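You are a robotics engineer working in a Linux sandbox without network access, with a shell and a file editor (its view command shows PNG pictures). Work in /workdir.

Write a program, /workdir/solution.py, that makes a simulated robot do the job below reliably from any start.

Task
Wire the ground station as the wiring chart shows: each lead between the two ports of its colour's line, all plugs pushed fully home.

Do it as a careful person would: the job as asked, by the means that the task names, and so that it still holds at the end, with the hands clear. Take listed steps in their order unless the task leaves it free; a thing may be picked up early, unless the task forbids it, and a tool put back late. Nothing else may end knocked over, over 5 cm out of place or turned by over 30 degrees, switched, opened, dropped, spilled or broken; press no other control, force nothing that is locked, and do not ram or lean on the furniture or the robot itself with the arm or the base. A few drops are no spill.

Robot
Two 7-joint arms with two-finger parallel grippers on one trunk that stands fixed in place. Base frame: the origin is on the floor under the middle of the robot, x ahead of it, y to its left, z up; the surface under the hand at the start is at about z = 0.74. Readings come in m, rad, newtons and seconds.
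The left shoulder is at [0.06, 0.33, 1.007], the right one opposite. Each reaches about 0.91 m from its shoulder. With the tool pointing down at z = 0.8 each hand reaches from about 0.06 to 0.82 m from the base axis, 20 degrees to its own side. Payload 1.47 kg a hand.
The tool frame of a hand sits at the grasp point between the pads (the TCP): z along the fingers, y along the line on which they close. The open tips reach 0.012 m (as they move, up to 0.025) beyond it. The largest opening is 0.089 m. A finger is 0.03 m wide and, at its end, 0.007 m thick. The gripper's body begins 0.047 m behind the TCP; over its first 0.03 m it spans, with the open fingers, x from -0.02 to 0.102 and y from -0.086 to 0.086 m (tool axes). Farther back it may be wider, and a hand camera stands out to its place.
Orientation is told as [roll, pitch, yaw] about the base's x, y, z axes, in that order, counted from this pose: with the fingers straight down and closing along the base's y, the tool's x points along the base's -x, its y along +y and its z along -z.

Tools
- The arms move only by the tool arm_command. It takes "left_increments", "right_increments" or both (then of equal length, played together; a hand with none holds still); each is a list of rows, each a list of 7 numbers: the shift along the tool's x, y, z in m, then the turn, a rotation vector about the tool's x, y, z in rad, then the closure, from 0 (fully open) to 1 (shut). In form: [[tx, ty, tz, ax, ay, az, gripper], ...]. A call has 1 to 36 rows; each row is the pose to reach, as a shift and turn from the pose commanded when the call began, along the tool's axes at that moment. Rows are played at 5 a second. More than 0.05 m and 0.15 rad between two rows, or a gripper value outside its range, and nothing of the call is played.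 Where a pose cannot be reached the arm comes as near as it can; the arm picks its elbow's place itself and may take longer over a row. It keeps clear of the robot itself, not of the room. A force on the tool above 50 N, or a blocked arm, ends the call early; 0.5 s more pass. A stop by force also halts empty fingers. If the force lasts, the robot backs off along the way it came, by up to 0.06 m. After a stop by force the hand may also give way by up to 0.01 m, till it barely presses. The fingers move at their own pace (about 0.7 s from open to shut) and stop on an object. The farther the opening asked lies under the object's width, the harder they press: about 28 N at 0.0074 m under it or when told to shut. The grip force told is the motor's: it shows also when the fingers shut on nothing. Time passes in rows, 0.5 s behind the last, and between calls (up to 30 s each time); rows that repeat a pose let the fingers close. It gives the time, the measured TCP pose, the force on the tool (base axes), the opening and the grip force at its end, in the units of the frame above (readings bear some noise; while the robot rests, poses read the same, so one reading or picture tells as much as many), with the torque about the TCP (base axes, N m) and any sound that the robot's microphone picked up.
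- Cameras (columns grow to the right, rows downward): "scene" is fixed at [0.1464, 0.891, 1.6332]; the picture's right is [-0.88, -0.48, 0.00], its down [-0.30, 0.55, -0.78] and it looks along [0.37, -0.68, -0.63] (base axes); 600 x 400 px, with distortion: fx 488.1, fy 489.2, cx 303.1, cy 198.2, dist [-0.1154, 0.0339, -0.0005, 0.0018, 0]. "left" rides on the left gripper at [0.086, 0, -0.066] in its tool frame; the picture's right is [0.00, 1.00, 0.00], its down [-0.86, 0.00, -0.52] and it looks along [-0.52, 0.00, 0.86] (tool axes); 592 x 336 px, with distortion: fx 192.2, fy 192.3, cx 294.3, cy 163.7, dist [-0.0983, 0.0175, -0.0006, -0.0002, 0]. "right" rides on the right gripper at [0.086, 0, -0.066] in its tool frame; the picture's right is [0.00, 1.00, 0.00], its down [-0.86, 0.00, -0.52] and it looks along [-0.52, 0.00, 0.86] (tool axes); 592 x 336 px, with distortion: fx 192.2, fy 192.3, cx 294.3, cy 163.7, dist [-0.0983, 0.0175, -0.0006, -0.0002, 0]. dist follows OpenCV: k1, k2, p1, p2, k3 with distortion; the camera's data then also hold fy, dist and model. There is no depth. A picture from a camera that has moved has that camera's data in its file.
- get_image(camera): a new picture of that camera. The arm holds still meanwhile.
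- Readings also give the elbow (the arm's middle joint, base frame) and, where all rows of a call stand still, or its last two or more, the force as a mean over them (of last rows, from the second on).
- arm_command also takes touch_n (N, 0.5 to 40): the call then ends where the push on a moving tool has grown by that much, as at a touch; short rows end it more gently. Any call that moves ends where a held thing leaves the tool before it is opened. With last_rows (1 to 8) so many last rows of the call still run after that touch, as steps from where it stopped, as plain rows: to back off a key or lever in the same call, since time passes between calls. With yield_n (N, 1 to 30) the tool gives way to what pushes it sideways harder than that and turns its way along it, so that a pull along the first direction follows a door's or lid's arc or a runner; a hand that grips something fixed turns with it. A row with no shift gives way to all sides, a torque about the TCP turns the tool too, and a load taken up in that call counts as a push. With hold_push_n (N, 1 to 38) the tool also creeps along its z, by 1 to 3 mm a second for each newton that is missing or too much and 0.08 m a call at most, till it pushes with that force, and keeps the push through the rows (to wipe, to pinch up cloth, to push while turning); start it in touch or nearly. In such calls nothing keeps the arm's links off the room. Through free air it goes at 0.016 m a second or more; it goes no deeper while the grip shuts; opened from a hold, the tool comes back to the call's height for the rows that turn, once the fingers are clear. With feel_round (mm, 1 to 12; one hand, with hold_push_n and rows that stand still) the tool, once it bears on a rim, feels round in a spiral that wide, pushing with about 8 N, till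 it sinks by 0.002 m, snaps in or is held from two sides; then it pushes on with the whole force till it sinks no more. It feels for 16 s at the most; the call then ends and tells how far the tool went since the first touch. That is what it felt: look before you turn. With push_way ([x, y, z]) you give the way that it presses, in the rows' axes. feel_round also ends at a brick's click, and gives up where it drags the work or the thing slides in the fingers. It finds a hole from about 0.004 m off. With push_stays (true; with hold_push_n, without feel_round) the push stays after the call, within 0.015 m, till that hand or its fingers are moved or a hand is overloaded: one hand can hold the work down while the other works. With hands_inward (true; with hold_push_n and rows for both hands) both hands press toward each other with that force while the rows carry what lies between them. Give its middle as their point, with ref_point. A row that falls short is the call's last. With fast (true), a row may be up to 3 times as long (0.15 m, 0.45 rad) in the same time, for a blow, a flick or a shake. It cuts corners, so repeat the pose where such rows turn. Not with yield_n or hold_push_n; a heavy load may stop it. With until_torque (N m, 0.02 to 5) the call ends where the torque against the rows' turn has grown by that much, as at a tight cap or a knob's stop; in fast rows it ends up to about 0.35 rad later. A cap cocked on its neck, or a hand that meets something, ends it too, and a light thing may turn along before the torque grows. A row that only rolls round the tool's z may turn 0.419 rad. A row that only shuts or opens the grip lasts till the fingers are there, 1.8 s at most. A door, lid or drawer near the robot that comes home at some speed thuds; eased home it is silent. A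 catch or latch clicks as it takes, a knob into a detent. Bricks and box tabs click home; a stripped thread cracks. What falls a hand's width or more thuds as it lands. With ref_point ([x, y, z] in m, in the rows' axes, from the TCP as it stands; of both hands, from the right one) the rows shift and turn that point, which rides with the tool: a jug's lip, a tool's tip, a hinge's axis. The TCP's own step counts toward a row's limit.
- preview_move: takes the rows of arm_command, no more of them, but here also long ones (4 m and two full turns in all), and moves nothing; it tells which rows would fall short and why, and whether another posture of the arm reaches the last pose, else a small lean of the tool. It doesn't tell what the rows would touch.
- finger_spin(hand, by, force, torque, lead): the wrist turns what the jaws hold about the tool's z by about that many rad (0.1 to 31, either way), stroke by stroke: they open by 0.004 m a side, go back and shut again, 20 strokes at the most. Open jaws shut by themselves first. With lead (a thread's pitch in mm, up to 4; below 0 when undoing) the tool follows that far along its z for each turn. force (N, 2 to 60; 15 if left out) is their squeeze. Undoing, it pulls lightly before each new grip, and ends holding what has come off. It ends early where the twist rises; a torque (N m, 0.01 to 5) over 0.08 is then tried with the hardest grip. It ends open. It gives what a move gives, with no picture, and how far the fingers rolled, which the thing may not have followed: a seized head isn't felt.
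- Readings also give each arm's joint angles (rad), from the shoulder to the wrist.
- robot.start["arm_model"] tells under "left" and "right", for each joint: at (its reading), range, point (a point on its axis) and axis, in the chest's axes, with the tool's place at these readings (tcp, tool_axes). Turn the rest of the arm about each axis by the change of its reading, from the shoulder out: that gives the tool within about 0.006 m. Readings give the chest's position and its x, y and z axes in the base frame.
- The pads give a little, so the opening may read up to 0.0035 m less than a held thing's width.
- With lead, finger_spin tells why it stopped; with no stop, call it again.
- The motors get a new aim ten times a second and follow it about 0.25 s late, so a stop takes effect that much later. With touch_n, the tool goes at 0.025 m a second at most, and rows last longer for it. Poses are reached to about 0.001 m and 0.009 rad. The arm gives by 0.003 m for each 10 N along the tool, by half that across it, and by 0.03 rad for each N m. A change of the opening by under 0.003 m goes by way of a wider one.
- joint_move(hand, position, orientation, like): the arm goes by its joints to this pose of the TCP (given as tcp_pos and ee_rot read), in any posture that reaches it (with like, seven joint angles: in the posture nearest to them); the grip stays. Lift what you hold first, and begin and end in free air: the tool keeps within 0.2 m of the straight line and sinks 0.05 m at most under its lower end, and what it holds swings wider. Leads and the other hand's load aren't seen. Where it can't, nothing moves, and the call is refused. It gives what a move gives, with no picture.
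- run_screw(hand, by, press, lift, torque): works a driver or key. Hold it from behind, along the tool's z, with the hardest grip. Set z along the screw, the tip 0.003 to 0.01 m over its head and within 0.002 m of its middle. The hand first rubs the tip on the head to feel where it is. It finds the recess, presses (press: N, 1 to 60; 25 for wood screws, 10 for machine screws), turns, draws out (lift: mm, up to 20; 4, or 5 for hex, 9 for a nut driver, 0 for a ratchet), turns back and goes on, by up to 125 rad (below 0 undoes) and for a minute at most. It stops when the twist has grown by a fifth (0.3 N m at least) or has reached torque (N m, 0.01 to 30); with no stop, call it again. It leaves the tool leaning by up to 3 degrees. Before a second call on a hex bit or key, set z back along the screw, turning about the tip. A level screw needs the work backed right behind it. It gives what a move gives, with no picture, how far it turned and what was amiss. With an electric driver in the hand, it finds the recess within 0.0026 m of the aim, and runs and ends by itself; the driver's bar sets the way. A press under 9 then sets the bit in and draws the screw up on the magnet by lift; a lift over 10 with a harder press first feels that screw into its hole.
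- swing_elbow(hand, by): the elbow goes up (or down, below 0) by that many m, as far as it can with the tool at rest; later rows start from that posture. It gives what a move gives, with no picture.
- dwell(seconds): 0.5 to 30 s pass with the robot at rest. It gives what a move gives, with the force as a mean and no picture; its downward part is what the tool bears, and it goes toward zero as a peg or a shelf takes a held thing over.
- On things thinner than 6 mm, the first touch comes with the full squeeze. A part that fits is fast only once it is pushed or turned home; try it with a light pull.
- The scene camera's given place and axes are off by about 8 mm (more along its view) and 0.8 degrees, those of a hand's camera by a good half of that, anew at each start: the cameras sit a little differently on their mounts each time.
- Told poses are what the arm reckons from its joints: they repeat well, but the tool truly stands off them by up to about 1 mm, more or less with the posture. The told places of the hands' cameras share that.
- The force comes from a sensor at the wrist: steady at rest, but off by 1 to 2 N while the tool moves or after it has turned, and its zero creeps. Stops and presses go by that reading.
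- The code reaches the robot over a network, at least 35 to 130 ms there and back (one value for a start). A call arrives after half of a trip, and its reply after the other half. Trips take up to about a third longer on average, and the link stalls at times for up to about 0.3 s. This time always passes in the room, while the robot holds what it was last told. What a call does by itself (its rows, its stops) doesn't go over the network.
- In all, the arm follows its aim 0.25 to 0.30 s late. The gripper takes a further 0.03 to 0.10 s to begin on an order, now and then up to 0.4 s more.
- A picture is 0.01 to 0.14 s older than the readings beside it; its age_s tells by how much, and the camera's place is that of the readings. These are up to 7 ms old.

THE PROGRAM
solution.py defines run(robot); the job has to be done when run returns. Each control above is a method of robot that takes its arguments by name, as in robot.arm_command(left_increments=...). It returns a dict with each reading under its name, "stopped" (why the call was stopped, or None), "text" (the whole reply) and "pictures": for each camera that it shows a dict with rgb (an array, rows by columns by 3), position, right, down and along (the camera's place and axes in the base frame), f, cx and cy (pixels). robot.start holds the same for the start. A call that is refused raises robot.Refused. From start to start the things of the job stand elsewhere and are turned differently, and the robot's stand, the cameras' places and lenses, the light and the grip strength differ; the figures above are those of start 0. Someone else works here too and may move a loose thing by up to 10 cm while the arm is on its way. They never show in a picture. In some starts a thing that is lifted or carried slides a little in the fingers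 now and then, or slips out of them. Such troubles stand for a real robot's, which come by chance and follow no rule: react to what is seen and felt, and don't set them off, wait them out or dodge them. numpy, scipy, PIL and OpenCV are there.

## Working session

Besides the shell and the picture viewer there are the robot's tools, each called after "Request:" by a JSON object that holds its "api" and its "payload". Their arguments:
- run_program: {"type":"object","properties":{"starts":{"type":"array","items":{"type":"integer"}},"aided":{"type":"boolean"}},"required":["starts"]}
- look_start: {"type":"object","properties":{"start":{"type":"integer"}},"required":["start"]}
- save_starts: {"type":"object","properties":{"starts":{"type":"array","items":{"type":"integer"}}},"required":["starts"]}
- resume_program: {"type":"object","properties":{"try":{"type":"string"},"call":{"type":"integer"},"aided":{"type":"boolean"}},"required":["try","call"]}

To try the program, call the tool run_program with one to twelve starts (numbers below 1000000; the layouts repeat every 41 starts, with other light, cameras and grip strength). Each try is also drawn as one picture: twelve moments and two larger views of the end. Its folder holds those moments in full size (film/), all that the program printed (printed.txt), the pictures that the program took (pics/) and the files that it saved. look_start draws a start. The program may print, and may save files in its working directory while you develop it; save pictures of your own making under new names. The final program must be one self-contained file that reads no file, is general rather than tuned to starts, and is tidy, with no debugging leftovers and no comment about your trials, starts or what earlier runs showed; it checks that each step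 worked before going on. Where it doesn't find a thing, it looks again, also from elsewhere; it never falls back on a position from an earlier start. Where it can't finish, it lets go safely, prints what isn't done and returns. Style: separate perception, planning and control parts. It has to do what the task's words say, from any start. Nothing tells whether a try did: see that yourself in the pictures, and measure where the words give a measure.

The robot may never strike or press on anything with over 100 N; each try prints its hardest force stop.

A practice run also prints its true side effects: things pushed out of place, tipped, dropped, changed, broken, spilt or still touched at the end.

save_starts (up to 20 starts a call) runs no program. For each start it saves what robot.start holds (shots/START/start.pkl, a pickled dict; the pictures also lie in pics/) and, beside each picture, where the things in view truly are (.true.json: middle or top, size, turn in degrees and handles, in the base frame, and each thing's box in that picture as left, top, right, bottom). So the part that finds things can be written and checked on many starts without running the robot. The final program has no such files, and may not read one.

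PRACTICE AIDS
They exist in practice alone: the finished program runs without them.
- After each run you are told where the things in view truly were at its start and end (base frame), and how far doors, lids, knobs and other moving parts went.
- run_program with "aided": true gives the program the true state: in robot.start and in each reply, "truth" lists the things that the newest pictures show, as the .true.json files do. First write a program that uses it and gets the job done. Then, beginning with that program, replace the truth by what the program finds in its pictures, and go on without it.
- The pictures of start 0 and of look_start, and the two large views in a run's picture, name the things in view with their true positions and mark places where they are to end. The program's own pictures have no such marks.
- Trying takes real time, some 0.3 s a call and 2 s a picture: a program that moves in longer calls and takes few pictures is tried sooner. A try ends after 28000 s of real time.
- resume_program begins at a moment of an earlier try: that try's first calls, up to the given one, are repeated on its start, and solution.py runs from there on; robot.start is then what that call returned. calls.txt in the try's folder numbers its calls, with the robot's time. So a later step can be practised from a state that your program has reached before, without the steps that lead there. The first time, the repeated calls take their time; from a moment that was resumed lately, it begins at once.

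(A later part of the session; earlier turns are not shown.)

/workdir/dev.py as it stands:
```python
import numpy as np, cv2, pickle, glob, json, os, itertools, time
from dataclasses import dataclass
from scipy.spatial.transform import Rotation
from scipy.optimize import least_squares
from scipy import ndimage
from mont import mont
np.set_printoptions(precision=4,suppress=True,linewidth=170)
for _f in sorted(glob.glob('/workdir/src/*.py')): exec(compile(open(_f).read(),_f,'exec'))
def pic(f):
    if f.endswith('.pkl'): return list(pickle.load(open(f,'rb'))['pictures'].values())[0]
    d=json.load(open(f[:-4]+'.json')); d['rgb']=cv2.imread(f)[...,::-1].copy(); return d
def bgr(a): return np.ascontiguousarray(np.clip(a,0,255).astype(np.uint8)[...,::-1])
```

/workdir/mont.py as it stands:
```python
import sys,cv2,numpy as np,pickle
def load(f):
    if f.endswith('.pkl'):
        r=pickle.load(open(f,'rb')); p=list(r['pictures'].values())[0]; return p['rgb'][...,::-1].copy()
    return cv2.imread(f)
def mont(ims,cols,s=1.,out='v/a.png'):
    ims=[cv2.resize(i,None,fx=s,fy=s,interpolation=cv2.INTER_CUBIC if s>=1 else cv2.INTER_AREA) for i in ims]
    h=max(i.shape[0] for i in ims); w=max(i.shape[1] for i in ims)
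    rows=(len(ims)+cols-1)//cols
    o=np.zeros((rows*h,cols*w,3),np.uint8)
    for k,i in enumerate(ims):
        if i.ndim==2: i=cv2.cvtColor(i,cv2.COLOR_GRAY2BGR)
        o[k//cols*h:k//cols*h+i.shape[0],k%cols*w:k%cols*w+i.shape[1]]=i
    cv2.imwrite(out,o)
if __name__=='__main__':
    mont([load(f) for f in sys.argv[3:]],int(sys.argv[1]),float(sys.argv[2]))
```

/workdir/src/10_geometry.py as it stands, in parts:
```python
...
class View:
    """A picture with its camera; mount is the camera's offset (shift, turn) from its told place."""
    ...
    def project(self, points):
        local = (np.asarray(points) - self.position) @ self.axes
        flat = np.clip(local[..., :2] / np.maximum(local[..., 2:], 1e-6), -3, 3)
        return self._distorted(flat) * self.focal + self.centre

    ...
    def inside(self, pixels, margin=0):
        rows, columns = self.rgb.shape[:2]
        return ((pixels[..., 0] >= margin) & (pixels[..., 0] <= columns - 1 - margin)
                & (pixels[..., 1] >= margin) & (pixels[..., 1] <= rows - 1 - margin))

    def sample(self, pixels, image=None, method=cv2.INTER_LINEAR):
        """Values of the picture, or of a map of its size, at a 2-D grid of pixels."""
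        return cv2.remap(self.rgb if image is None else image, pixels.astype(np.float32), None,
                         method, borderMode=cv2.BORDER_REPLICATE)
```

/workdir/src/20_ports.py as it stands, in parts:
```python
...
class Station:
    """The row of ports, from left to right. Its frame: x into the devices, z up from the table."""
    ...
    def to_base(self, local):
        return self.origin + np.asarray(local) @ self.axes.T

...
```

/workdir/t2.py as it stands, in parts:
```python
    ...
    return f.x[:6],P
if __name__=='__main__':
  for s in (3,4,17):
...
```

Request:
{"api": "run_program", "payload": {"starts": [2,3,4,11], "aided": true}}

```text
start 2: the program ran to its end; ended at 498 s after 429 calls; force stops 0; side effects: none; picture: runs/007_start2/film.png
truly, at the start (base frame, m): red lead middle [0.312, 0.022, 0.743]; red plug middle [0.437, 0.02, 0.746], turned -103.0 degrees; red plug middle [0.425, -0.031, 0.746], turned -103.0 degrees; blue lead middle [0.308, -0.171, 0.744]; blue plug middle [0.429, -0.205, 0.746], turned -117.0 degrees; blue plug middle [0.402, -0.25, 0.746], turned -114.0 degrees; black lead middle [0.332, 0.159, 0.743]; black plug middle [0.456, 0.16, 0.746], turned -101.0 degrees; black plug middle [0.446, 0.109, 0.746], turned -101.0 degrees; yellow lead middle [0.316, -0.139, 0.744]; yellow plug middle [0.436, -0.1, 0.746], turned -86.0 degrees; yellow plug middle [0.442, -0.152, 0.746], turned -86.0 degrees; green lead middle [0.33, 0.259, 0.743]; green plug middle [0.455, 0.278, 0.746], turned -93.0 degrees; green plug middle [0.452, 0.226, 0.746], turned -93.0 degrees; wiring chart middle [0.777, 0.074, 0.903], turned -88.0 degrees
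truly, at the end (base frame, m): red lead middle [0.406, 0.131, 0.757]; red plug middle [0.525, 0.16, 0.774], turned -90.0 degrees; red plug middle [0.525, 0.086, 0.774], turned -90.0 degrees; blue lead middle [0.43, 0.171, 0.759]; blue plug middle [0.524, 0.28, 0.774], turned -88.0 degrees; blue plug middle [0.524, 0.043, 0.774], turned -93.0 degrees; black lead middle [0.426, -0.117, 0.754]; black plug middle [0.449, 0.078, 0.747], turned 4.0 degrees; black plug middle [0.523, -0.257, 0.774], turned -93.0 degrees; yellow lead middle [0.441, 0.078, 0.758]; yellow plug middle [0.526, 0.236, 0.774], turned -90.0 degrees; yellow plug middle [0.527, -0.07, 0.774], turned -91.0 degrees; green lead middle [0.407, -0.147, 0.756]; green plug middle [0.527, -0.114, 0.774], turned -90.0 degrees; green plug middle [0.527, -0.21, 0.774], turned -90.0 degrees; signal booster middle [0.33, 0.454, 0.769], turned -90.0 degrees

start 3: the program ran to its end; ended at 540 s after 479 calls; force stops 0; side effects: none; picture: runs/007_start3/film.png
truly, at the start (base frame, m): red lead middle [0.417, -0.097, 0.743]; red plug middle [0.537, -0.064, 0.746], turned -87.0 degrees; red plug middle [0.54, -0.116, 0.746], turned -87.0 degrees; blue lead middle [0.432, -0.342, 0.743]; blue plug middle [0.556, -0.334, 0.746], turned -98.0 degrees; blue plug middle [0.548, -0.385, 0.746], turned -98.0 degrees; black lead middle [0.412, 0.012, 0.743]; black plug middle [0.535, 0.026, 0.746], turned -96.0 degrees; black plug middle [0.53, -0.026, 0.746], turned -96.0 degrees; yellow lead middle [0.349, -0.19, 0.742]; yellow plug middle [0.471, -0.158, 0.746], turned -87.0 degrees; yellow plug middle [0.474, -0.21, 0.746], turned -87.0 degrees; green lead middle [0.375, 0.182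, 0.743]; green plug middle [0.496, 0.146, 0.746], turned -119.0 degrees; green plug middle [0.471, 0.1, 0.746], turned -119.0 degrees; signal booster middle [0.43, 0.354, 0.769], turned -90.0 degrees
truly, at the end (base frame, m): red lead middle [0.505, 0.006, 0.75]; red plug middle [0.625, 0.06, 0.774], turned -90.0 degrees; red plug middle [0.615, -0.038, 0.748], turned -97.0 degrees; blue lead middle [0.533, 0.07, 0.755]; blue plug middle [0.625, 0.18, 0.774], turned -89.0 degrees; blue plug middle [0.622, -0.058, 0.773], turned -89.0 degrees; black lead middle [0.541, 0.04, 0.758]; black plug middle [0.62, -0.019, 0.747], turned -136.0 degrees; black plug middle [0.573, -0.099, 0.746], turned -144.0 degrees; yellow lead middle [0.559, -0.009, 0.766]; yellow plug middle [0.627, 0.136, 0.774], turned -89.0 degrees; yellow plug middle [0.626, -0.17, 0.774], turned -89.0 degrees; green lead middle [0.521, -0.183, 0.754]; green plug middle [0.588, -0.004, 0.748], turned -33.0 degrees; green plug middle [0.623, -0.31, 0.774], turned -90.0 degrees; signal booster middle [0.43, 0.354, 0.769], turned -90.0 degrees

start 4: the program ran to its end; ended at 576 s after 560 calls; force stops 1, the hardest at 50 N; side effects: none; picture: runs/007_start4/film.png
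truly, at the start (base frame, m): red lead middle [0.353, 0.039, 0.743]; red plug middle [0.466, 0.091, 0.746], turned -78.0 degrees; red plug middle [0.477, 0.04, 0.746], turned -78.0 degrees; blue lead middle [0.307, -0.191, 0.743]; blue plug middle [0.425, -0.15, 0.746], turned -83.0 degrees; blue plug middle [0.431, -0.202, 0.746], turned -83.0 degrees; black lead middle [0.411, 0.201, 0.743]; black plug middle [0.534, 0.186, 0.746], turned -109.0 degrees; black plug middle [0.517, 0.137, 0.746], turned -109.0 degrees; yellow lead middle [0.398, -0.099, 0.743]; yellow plug middle [0.517, -0.058, 0.746], turned -83.0 degrees; yellow plug middle [0.524, -0.11, 0.746], turned -83.0 degrees; green lead middle [0.413, 0.265, 0.743]; green plug middle [0.532, 0.307, 0.746], turned -82.0 degrees; green plug middle [0.539, 0.255, 0.746], turned -86.0 degrees; signal booster middle [0.38, 0.504, 0.769], turned -90.0 degrees
truly, at the end (base frame, m): red lead middle [0.364, 0.029, 0.743]; red plug middle [0.487, 0.022, 0.746], turned -99.0 degrees; red plug middle [0.482, 0.009, 0.746], turned -94.0 degrees; blue lead middle [0.418, 0.023, 0.748]; blue plug middle [0.446, -0.137, 0.746], turned 20.0 degrees; blue plug middle [0.559, 0.107, 0.746], turned 116.0 degrees; black lead middle [0.475, -0.071, 0.755]; black plug middle [0.573, 0.048, 0.773], turned -90.0 degrees; black plug middle [0.575, -0.208, 0.774], turned -90.0 degrees; yellow lead middle [0.489, 0.13, 0.754]; yellow plug middle [0.576, 0.286, 0.774], turned -90.0 degrees; yellow plug middle [0.56, -0.033, 0.748], turned -116.0 degrees; green lead middle [0.452, 0.098, 0.748]; green plug middle [0.508, 0.253, 0.746], turned -24.0 degrees; green plug middle [0.564, 0.08, 0.751], turned -43.0 degrees;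 signal booster middle [0.38, 0.504, 0.769], turned -90.0 degrees

start 11: the program did not end by itself; ended at 525 s after 477 calls; force stops 1, the hardest at 50 N; side effects: the physics blew up; picture: runs/007_start11/film.png
truly, at the start (base frame, m): red lead middle [0.446, -0.018, 0.743]; red plug middle [0.555, 0.041, 0.746], turned -74.0 degrees; red plug middle [0.57, -0.009, 0.746], turned -74.0 degrees; blue lead middle [0.448, -0.163, 0.745]; blue plug middle [0.574, -0.191, 0.746], turned -112.0 degrees; blue plug middle [0.543, -0.231, 0.746], turned -106.0 degrees; black lead middle [0.464, 0.098, 0.743]; black plug middle [0.576, 0.152, 0.746], turned -76.0 degrees; black plug middle [0.588, 0.101, 0.746], turned -76.0 degrees; yellow lead middle [0.455, -0.132, 0.743]; yellow plug middle [0.568, -0.078, 0.746], turned -77.0 degrees; yellow plug middle [0.582, -0.128, 0.746], turned -77.0 degrees; green lead middle [0.468, 0.34, 0.743]; green plug middle [0.591, 0.312, 0.746], turned -115.0 degrees; green plug middle [0.569, 0.265, 0.746], turned -115.0 degrees; signal booster middle [0.43, 0.454, 0.769], turned -90.0 degrees
```

```bash
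cd /workdir; for s in 2 4; do grep -h "PLUG\|HAND\|RING\|PROBE\|SEAT\|short\|Err" runs/007_start$s/log.txt | cut -c1-200 | tr '\n' ' ' | sed 's/PLUG/\nPLUG/g' | sed -E 's/([0-9]\.[0-9]{2})[0-9]+/\1/g' | tr -s ' '; echo; tail -3 runs/007_start$s/log.txt | cut -c1-100; done
```

```text
PLUG 9 black [-0.07 0.09 0.00] -11.00 90 HAND right False 0.53 0.35 RING [ 0. 0.74 -0.34] PROBE [-6.38 -0.24 -0.62] SEAT [ 0.01 -0.24 -0.72] snap 
PLUG 5 black [-0.10 0.04 0.00] 66.00 86 HAND left False 0.48 0.50 
PLUG 5 black [-0.10 0.04 0.00] 72.99 90 HAND left False 0.49 0.50 
PLUG 5 black [-0.10 0.04 0.00] 72.99 90 HAND left False 0.49 0.50 
PLUG 1 yellow [-0.09 -0.11 0.00] 4.00 90 HAND left False 0.52 0.39 #123 arm t=125.3 real=174 l [0.42,-0.11,0.84] [0.0,-0.1,0.07] F[0.3,-0.2,-0.5] w0.08 e1.09 left hand out of reach, approached as far as the arm can: row 3 (row 3: joint 1 at its end (1 is RING [-0. -0.13 -0.02] PROBE [-4.88 -0.18 -0.48 ] SEAT [ 1.02 -0.18 0.11 ] snap 
PLUG 6 yellow [-0.09 -0.14 0.00] -72.0 90 HAND right False 0.44 0.46 RING [ 0. 1.02 -0.26] PROBE [-5.36 0.07 -0.17] SEAT [ 0.23 -0.12 -0.07] snap 
PLUG 0 blue [-0.09 -0.22 0.00] -29.99 90 HAND left False 0.57 0.38 RING [0. 0.33 0.44] PROBE [-8.91 -0.27 0.17] SEAT [-7.41 -0.07 -1.52] 
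PLUG 0 blue [-0.01 0.27 0.00] 27.99 86 HAND left False 0.38 0.38 RING [0. 0.05 0.08] PROBE [-7.31 -0.07 0.92] SEAT [ 0.38 -0.17 0.82] snap 
PLUG 4 blue [-0.17 -0.05 0.00] -88.0 89 HAND right False 0.48 0.53 RING [ 0. 0.32 -0.12] PROBE [-7.02 0.02 -0.34] SEAT [-0.22 0.22 -0.44] snap 
PLUG 8 green [-0.07 0.21 0.00] -2.99 90 HAND right False 0.62 0.36 RING [ 0. 0.52 -0.18] PROBE [-12.45 1.75 -2.75] SEAT [-12.15 2.45 -3.25] 
PLUG 8 green [-0.01 -0.22 0.00] -29.99 89 HAND right False 0.39 0.36 RING [ 0. 0.51 -0.23] PROBE [-8.52 0.05 -0.41] SEAT [-0.22 0.25 -1.11] snap 
PLUG 7 green [-0.10 0.13 0.00] 72.99 74 HAND left False 0.44 0.56 RING None PROBE [-11.10 -0.94 -0.40] SEAT [ 5.69 -7.04 11.29] 
PLUG 7 green [-0.01 -0.12 0.00] -6.00 90 HAND right False 0.40 0.40 RING [ 0. 0.87 -0.18] PROBE [-5.54 -0.34 -0.50] SEAT [ 0.35 -0.44 -0.60] snap 
PLUG 2 red [-0.08 0.00 0.00] -11.99 90 HAND left False 0.42 0.41 RING [0. 0.10 0.49] PROBE [-4.82 -0.11 -1.28] SEAT [ 1.17 -0.01 -1.08] snap 
PLUG 3 red [-0.09 -0.04 0.00] -31.00 90 HAND left False 0.43 0.45 RING [0. 0.45 0.58] PROBE [-3.26 0.24 -0.08 ] SEAT [ 3.13 0.04 -0.38 ] snap 
  #427 image left [0.3087 0.181  0.9958]
  #428 image right [ 0.3072 -0.1581  0.9955]
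  #429 image scene [0.2292 0.8106 1.1105]

PLUG 9 black [-0.05 0.07 0.00] -18.99 90 HAND right False 0.61 0.41 RING [-0.00 -0.37 -0.01] PROBE [-5.40 -0.82 0.16 ] SEAT [ 0.39 -0.62 -0.23 ] snap 
PLUG 5 black [-0.05 0.06 0.00] 38.99 90 HAND left False 0.47 0.51 
PLUG 5 black [-0.06 0.07 0.00] 44.00 90 HAND left False 0.47 0.51 RING [-0.00 -0.58 -1.82 ] PROBE [-5.35 -0.97 -0.82] SEAT [ 0.04 -1.17 -0.52] snap 
PLUG 1 yellow [-0.05 -0.11 0.00] 6.99 90 HAND left False 0.54 0.43 #109 arm t=118.7 real=192 l [0.47,-0.10,0.83] [-0.00,-0.09,0.12] F[0.9,0.3,0.3] w0.08 e1.08 left hand out of reach, approached as far as the arm can: row 3 (row 3: joint 1 at its end (1 RING [ 0.00 0.56 -0.62] PROBE [-4.27 -0.37 0.67] SEAT [ 0.92 -0.67 0.57] snap 
PLUG 6 yellow [-0.04 -0.11 0.00] -53.00 79 HAND right False 0.54 0.53 RING [ 0.00 0.13 -0.16] PROBE [-12.99 0.98 -0.35] SEAT [-12.89 1.38 -0.05] 
PLUG 6 yellow [-0.03 -0.09 0.00] -45.99 70 HAND left False 0.51 0.55 RING [-0.00 -0.14 -2.11] PROBE [-13.40 -0.91 -0.11] SEAT [-12.60 -2.41 -0.71] 
PLUG 6 yellow [-0.01 -0.08 0.00] -31.00 70 HAND right False 0.55 0.53 RING [ 0.00 0.24 -0.05 ] PROBE [-12.50 0.88 -0.78] SEAT [-12.20 1.38 -1.68] 
PLUG 0 blue [-0.14 -0.21 0.00] 6.99 90 HAND left False 0.56 0.43 #221 arm t=246.6 real=403 l [0.40,-0.11,0.83] [0.0,-0.10,0.11] F[1.0,0.3,0.2] w0.08 e1.09 left hand out of reach, approached as far as the arm can: row 1 (row 1: joint 1 at its end (1 i #223 arm t=247.9 real=405 l [0.40,-0.11,0.83] [0.00,-0.11,0.12] F[0.8,0.3,0.1] w0.02 e1.09 left hand out of reach, approached as far as the arm can: row 1 (row 1: joint 1 at its end (1 #225 arm t=248.7 real=406 l [0.40,-0.11,0.83] [0.0,-0.11,0.12] F[0.6,0.0,0.4] w0.02 e1.09 left hand out of reach, approached as far as the arm can: row 1 (row 1: joint 1 at its end (1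 i #226 arm t=249.9 real=408 l [0.41,-0.12,0.83] [0.0,-0.12,0.13] F[-0.1,0.0,0.0] w0.02 e1.09 {'touch_n': 3} left hand out of reach, approached as far as the arm can: row 3 (row 3: joint 1 a 
PLUG 0 blue [-0.14 -0.21 0.00] 6.99 90 HAND left False 0.56 0.43 #242 arm t=265.7 real=430 l [0.40,-0.12,0.83] [0.0,-0.10,0.12] F[-0.1,-0.1,0.0] w0.08 e1.08 left hand out of reach, approached as far as the arm can: row 1 (row 1: joint 1 at its end (1 #244 arm t=266.5 real=432 l [0.40,-0.12,0.83] [-0.00,-0.10,0.12] F[0.1,0.1,0.0] w0.02 e1.07 left hand out of reach, approached as far as the arm can: row 1 (row 1: joint 1 at its end ( #246 arm t=267.3 real=433 l [0.40,-0.12,0.83] [-0.00,-0.11,0.12] F[0.0,0.0,0.1] w0.02 e1.08 left hand out of reach, approached as far as the arm can: row 1 (row 1: joint 1 at its end ( #247 arm t=268.5 real=435 l [0.41,-0.12,0.83] [-0.01,-0.11,0.13] F[-0.1,0.0,0.1] w0.02 e1.08 {'touch_n': 3} left hand out of reach, approached as far as the arm can: row 3 (row 3: joint 
PLUG 0 blue [-0.14 -0.21 0.00] 6.99 90 HAND left False 0.56 0.43 #263 arm t=285.9 real=456 l [0.40,-0.12,0.83] [0.00,-0.10,0.12] F[0.0,0.0,0.1] w0.08 e1.09 left hand out of reach, approached as far as the arm can: row 1 (row 1: joint 1 at its end (1 #265 arm t=287.3 real=458 l [0.40,-0.12,0.83] [0.00,-0.10,0.12] F[0.1,0.1,0.0] w0.02 e1.09 left hand out of reach, approached as far as the arm can: row 1 (row 1: joint 1 at its end (1 #267 arm t=288.1 real=460 l [0.40,-0.12,0.83] [0.00,-0.10,0.12] F[0.1,0.1,0.1] w0.02 e1.09 left hand out of reach, approached as far as the arm can: row 1 (row 1: joint 1 at its end (1 #268 arm t=289.3 real=461 l [0.40,-0.12,0.83] [-0.00,-0.11,0.12] F[-0.1,-0.2,0.2] w0.02 e1.07 {'touch_n': 3} left hand out of reach, approached as far as the arm can: row 3 (row 3: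 join 
PLUG 4 blue [-0.14 -0.26 0.00] 6.99 90 HAND right False 0.31 0.60 RING [0.00 0.41 0.02] PROBE [-5.38 0.07 -0.28] SEAT [0.81 0.17 0.21] snap 
PLUG 8 green [-0.00 0.02 0.01] 53.00 59 HAND left False 0.55 0.62 
PLUG 8 green [-0.00 0.02 0.01] 52.00 60 HAND left False 0.55 0.62 
PLUG 8 green [-0.00 0.02 0.01] 52.00 60 HAND left False 0.55 0.62 
PLUG 7 green [-0.05 0.23 0.00] 63.0 90 HAND left False 0.43 0.55 
PLUG 7 green [-0.05 0.23 0.00] 63.0 90 HAND left False 0.43 0.55 
PLUG 7 green [-0.06 0.23 0.00] 65.00 90 HAND left False 0.43 0.55 
PLUG 2 red [-0.09 -0.00 0.00] 0.99 90 HAND left False 0.43 0.44 
PLUG 2 red [-0.09 -0.01 0.00] 0.0 90 HAND left False 0.44 0.44 
PLUG 2 red [-0.09 -0.02 0.00] -2.99 90 HAND left False 0.44 0.44 
PLUG 3 red [-0.09 -0.04 0.00] -0.99 90 HAND left False 0.45 0.47 
PLUG 3 red [-0.09 -0.05 0.00] -4.99 90 HAND left False 0.45 0.47 
PLUG 3 red [-0.09 -0.05 0.00] -4.99 90 HAND left False 0.46 0.47 
  #558 image left [0.3565 0.2313 0.995 ]
  #559 image right [ 0.3568 -0.1071  0.9976]
  #560 image scene [0.0445 0.7843 1.0502]
```

```bash
cd /workdir; cat > scenes.py <<'EOF'
from dev import *
import sys
def station_of(d):
    for l in open(d+'/log.txt'):
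        if l.startswith('ports'): return Station(np.array(eval(l[6:])))
def mounts_of(d):
    for l in open(d+'/log.txt'):
        if l.startswith('mounts'): return {k:np.array(v) for k,v in eval(l[7:]).items()}
def top(v,st,res=0.0015,h=0.006):
    y,x=np.meshgrid(np.arange(0.42,-0.42,-res),np.arange(0.07,-0.36,-res))
    px=v.project(st.to_base(np.stack([x,y,0*x+h],-1)))
    return bgr(v.sample(px,method=cv2.INTER_CUBIC)*v.inside(px)[...,None])
if __name__=='__main__':
    d=sys.argv[1]; st=station_of(d); out=[]
    F=sorted(glob.glob(d+'/pics/*scene.png'))[1:]
    for f in eval('F'+(sys.argv[2] if len(sys.argv)>2 else '')):
        im=top(View(pic(f)),st); cv2.putText(im,os.path.basename(f)[:-10],(2,14),0,0.5,(255,255,255)); out.append(im)
    mont(out,3)
EOF
python3 scenes.py runs/007_start11 '[:15]'; grep -h "PLUG\|HAND\|SEAT\|Err" runs/007_start11/log.txt | cut -c1-200 | tr '\n' ' ' | sed 's/PLUG/\nPLUG/g' | sed -E 's/([0-9]\.[0-9]{2})[0-9]+/\1/g' | tr -s ' '; tail -4 runs/007_start11/log.txt | cut -c1-250; grep -A3 "^H \[" runs/007_start4/log.txt | grep -o " w[0-9.]*" | tr '\n' ' '
```

```text
PLUG 9 black [-0.03 0.09 0.00] 13.99 90 HAND right False 0.57 0.45 SEAT [ 1.29 -1.05 -0.48] snap 
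PLUG 5 black [-0.09 0.05 0.00] 72.0 85 HAND left False 0.57 0.58 SEAT [ 5.60 -0.25 -1.03] 
PLUG 5 black [-0.08 0.00 0.00] 65.00 85 HAND left False 0.60 0.58 
PLUG 5 black [-0.08 0.01 0.00] 67.0 86 HAND left False 0.60 0.58 
PLUG 1 yellow [-0.05 -0.08 0.00] 13.00 90 HAND left False 0.60 0.49 SEAT [1.08 0.63 0.02] snap 
PLUG 6 yellow [-0.04 -0.09 0.00] -54.0 86 HAND right False 0.57 0.54 SEAT [-2.86 0.33 1.58] 
PLUG 0 blue [-0.05 -0.20 0.00] -27.99 90 HAND left False 0.65 0.48 SEAT [ 1.06 0.67 -0.14] snap 
PLUG 4 blue [-0.11 -0.06 0.00] -72.0 85 HAND right False 0.56 0.60 SEAT [0.28 0.59 0.70] snap 
PLUG 8 green [-0.05 0.24 0.00] -24.99 90 HAND left True 0.39 0.69 
PLUG 8 green [-0.14 -0.07 0.00] -54.0 81 HAND right False 0.51 0.46 SEAT [-12.54 1.30 -1.30] 
PLUG 8 green [-0.01 -0.23 0.00] -45.0 90 HAND right False 0.50 0.46 SEAT [ 2.04 -0.79 -0.16] snap 
PLUG 7 green [-0.12 0.13 0.00] 72.99 90 HAND left False 0.51 0.62 SEAT [-26.92 6.41 -2.78] 
PLUG 7 green [-0.12 0.14 0.00] 89.00 89 HAND left False 0.54 0.62 SEAT [-27.91 5.91 1.23 ] 
PLUG 7 green [-0.07 -0.11 0.00] -114.99 90 HAND right False 0.65 0.49 
PLUG 2 red [-0.06 0.04 0.00] 18.99 90 HAND left False 0.51 0.51 
PLUG 2 red [-0.06 0.04 0.00] 18.99 90 HAND left False 0.51 0.51 
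PLUG 2 red [-0.06 0.04 0.00] 18.99 90 HAND left False 0.51 0.51 
PLUG 3 red [-0.05 -0.01 0.00] 15.00 90 HAND left False 0.56 0.53   #475 arm t=523.3 real=876 l [0.5586,-0.0142,0.7777] [0.0,-0.277,0.262] F[0.1,0.4,3.2] w0.0115 e1.03    
H [-0.0156  0.      0.0374]
  #476 image left [ 0.4608 -0.0407  0.8175]
  #477 arm t=524.6 real=885 l [-0.1089,-0.2147,1.2228] [0.234,-0.178,0.696] F[253.2,1919.7,753.9] w0.0259 e1.22   stopped in row 1: the simulation cannot go on; the commanded pose is now the measured one 
 w0.0121  w0.0259  w0.0259  w0.0121  w0.0121  w0.0121  w0.0121  w0.0121  w0.0259  w0.0259  w0.0259  w0.0259  w0.0259  w0.0259  w0.0121  w0.0256  w0.0259  w0.0259  w0.0259  w0.0259  w0.0259  w0.0265  w0.0259  w0.0265  w0.0259  w0.0256  w0.0259  w0.0265  w0.0265  w0.0259  w0.0265  w0.0259  w0.0259  w0.0259  w0.0259  w0.0259  w0.0259  w0.0259  w0.0259 
```

View /workdir/v/a.png

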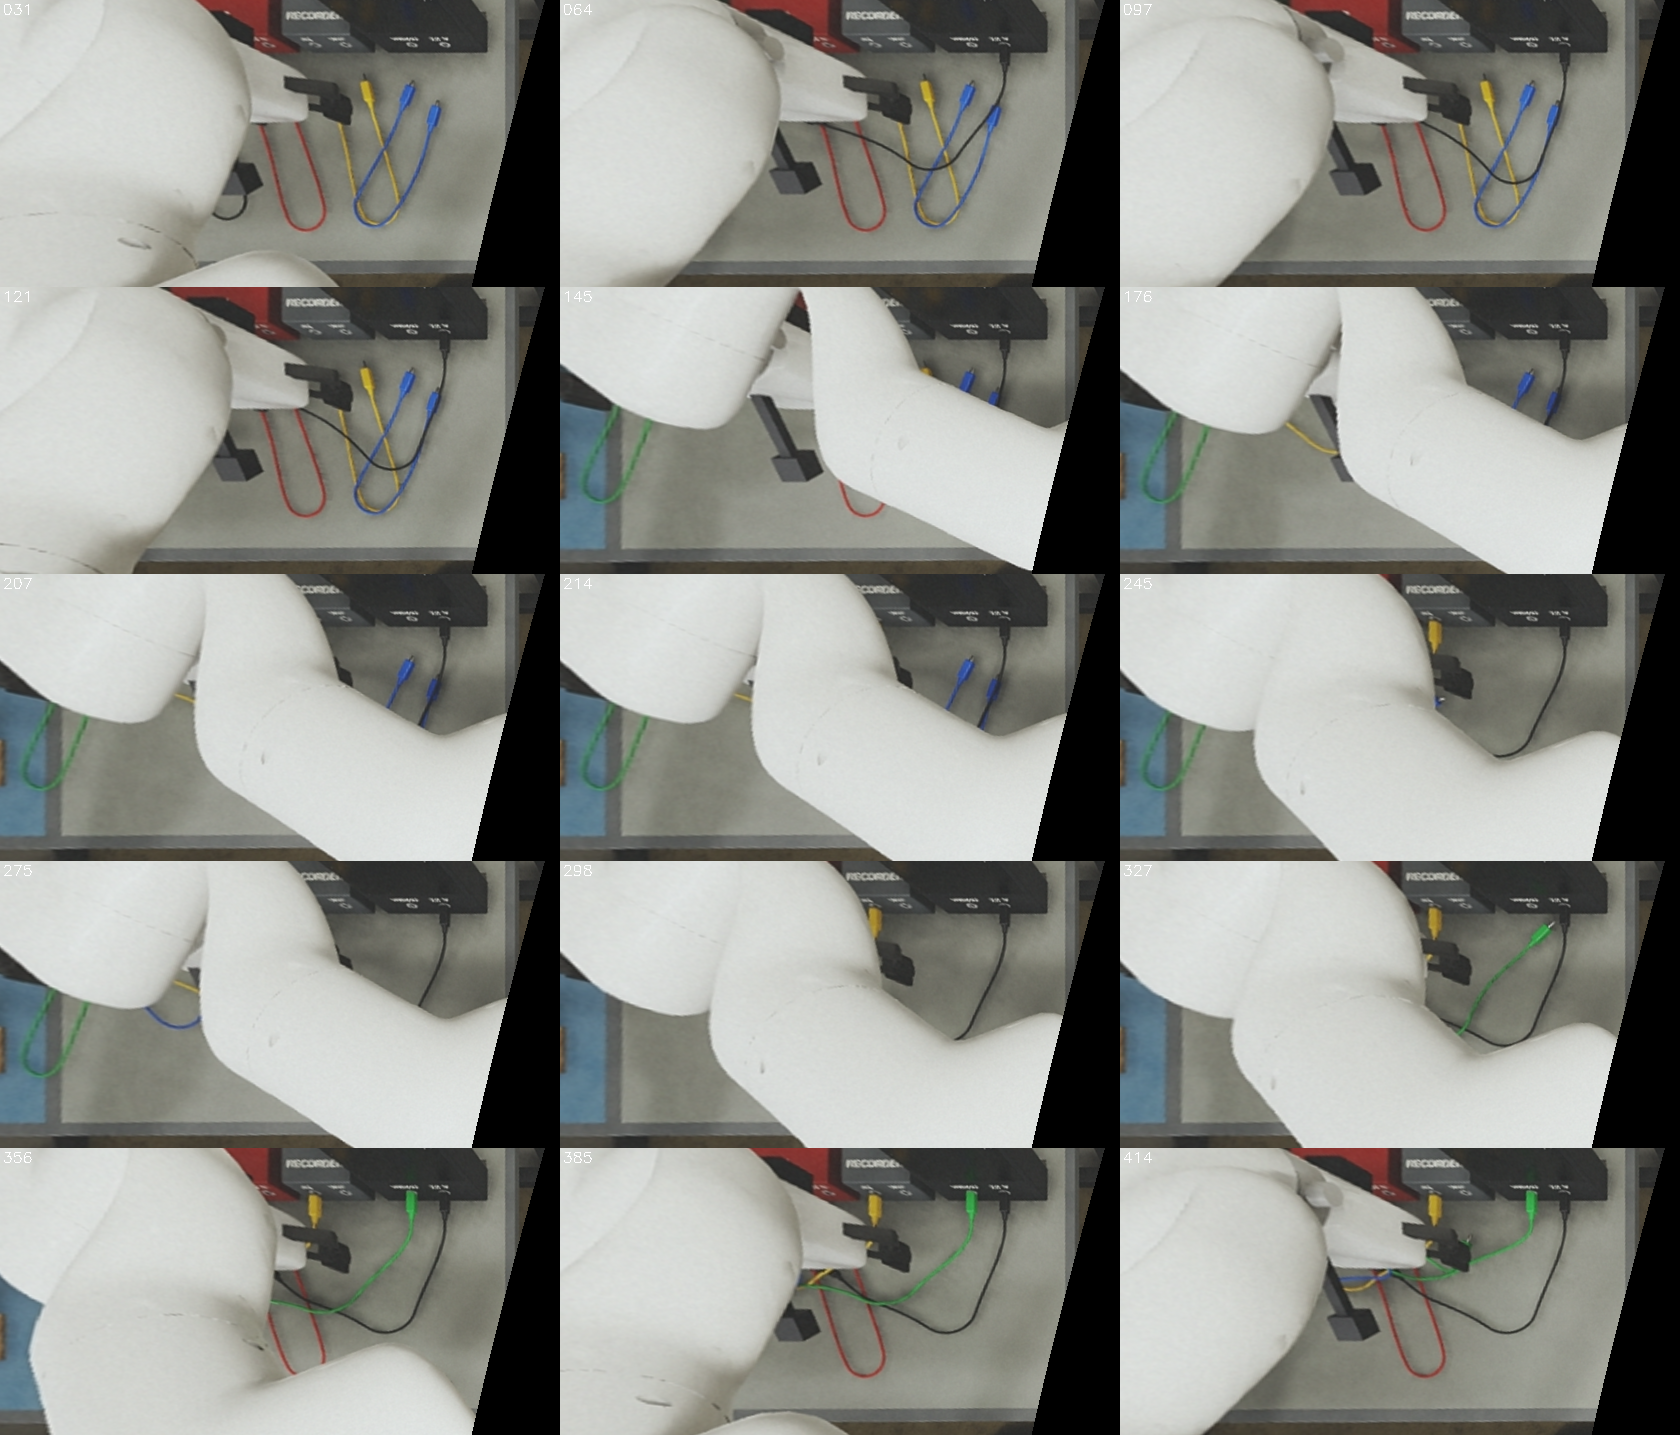

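```bash
cd /workdir; cat > ov.py <<'EOF'
from scenes import *
def mosaic(V,st,res=0.0015):
    y,x=np.meshgrid(np.arange(0.42,-0.42,-res),np.arange(0.05,-0.34,-res)); acc=0;W=1e-6
    P=st.to_base(np.stack([x,y,0*x+0.004],-1))
    for v in V:
        px=v.project(P); w=(v.inside(px)&((px[...,1]<186)|((px[...,1]<285)&(abs(px[...,0]-294)<55))|((px[...,1]<225)&(abs(px[...,0]-294)>125))))/(np.linalg.norm(P-v.position,axis=-1)/0.3)**30
        acc=acc+v.sample(px,method=cv2.INTER_CUBIC)*w[...,None]; W=W+w
    return bgr(acc/W[...,None])
if __name__=='__main__':
    d=sys.argv[1]; st=station_of(d); M=mounts_of(d); out=[]
    F=sorted(glob.glob(d+'/pics/*.png'),key=lambda f:int(os.path.basename(f).split('_')[0]))
    I=[i for i,f in enumerate(F) if 'scene' in f][1:]
    for i in eval('I'+sys.argv[2]):
        im=mosaic([View(pic(f),M[f[:-4].split('_')[-1]]) for f in F[i-4:i]],st); cv2.putText(im,os.path.basename(F[i])[:-10],(2,14),0,0.5,(255,255,255)); out.append(im)
    mont(out,3)
EOF
python3 ov.py runs/007_start2 '[:15]';  grep -A22 "PLUG 5" runs/007_start2/log.txt | sed -n 1,19p | cut -c1-190
```

```text
PLUG 5 black [-0.1045  0.0458  0.0067] 66.00000000000001 86
HAND left False 0.4885703295392998 0.5058331871990719
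  #57 arm t=58.9 real=97 r [0.3297,-0.52,1.0501] [0.007,-0.003,0.0] F[0.7,-0.6,0.8] w0.089 e1.16    
  #58 arm t=61.7 real=98 l [0.3644,0.0581,0.8401] [0.0,-0.101,1.152] F[-0.1,-0.1,0.2] w0.089 e1.30    
  #59 image left [ 0.3274 -0.027   0.8969]
  #60 arm t=63.0 real=101 l [0.4248,0.009,0.8401] [0.002,-0.101,1.152] F[0.1,0.2,-0.1] w0.089 e1.27    
  #61 image left [ 0.387  -0.0759  0.897 ]
  #62 arm t=64.4 real=102 l [0.42,0.0339,0.8157] [-0.003,-0.283,1.152] F[0.0,-0.1,-0.1] w0.0256 e1.27    
  #63 image left [ 0.3786 -0.0588  0.8547]
  #64 arm t=65.5 real=104 l [0.421,0.0337,0.7798] [-0.009,-0.281,1.155] F[-0.1,1.1,5.8] w0.0259 e1.26    
  #65 arm t=66.6 real=105 l [0.4211,0.0336,0.78] [-0.007,-0.281,1.154] F[-0.5,0.1,2.7] w0.0256 e1.26 {'touch_n': 3}  stopped in row 3 (left hand): the force on the tool changed by as much as
  #66 arm t=67.5 real=106 l [0.4198,0.0341,0.7802] [-0.005,-0.283,1.152] F[0.5,0.0,0.5] w0.0256 e1.26    
  #67 arm t=68.9 real=110 l [0.4195,0.0348,0.7797] [-0.005,-0.283,1.152] F[0.1,0.2,0.1] w0.0 e1.26   stopped in row 2 (left hand): the held thing left the tool; the commanded pose is now the
H [-0.0146  0.      0.0383]
  #68 image left [ 0.3785 -0.058   0.8188]
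  #69 arm t=70.2 real=112 l [0.4196,0.0345,0.7801] [-0.005,-0.281,1.152] F[-0.1,-0.1,1.6] w0.0259 e1.26    
  #70 arm t=71.2 real=113 l [0.4187,0.0356,0.8393] [-0.005,-0.281,1.153] F[0.4,0.5,-0.5] w0.0259 e1.28    
  #71 arm t=74.0 real=116 l [0.2742,0.1816,0.931] [-0.003,0.002,0.0] F[0.6,0.4,0.3] w0.089 e1.22 r [0.275,-0.1584,0.9311] [0.002,-0.002,0.0] F[0.4,-0.4,0.3] w0.089 e1.25    
  #72 image left [0.1883 0.1814 0.997 ]
```

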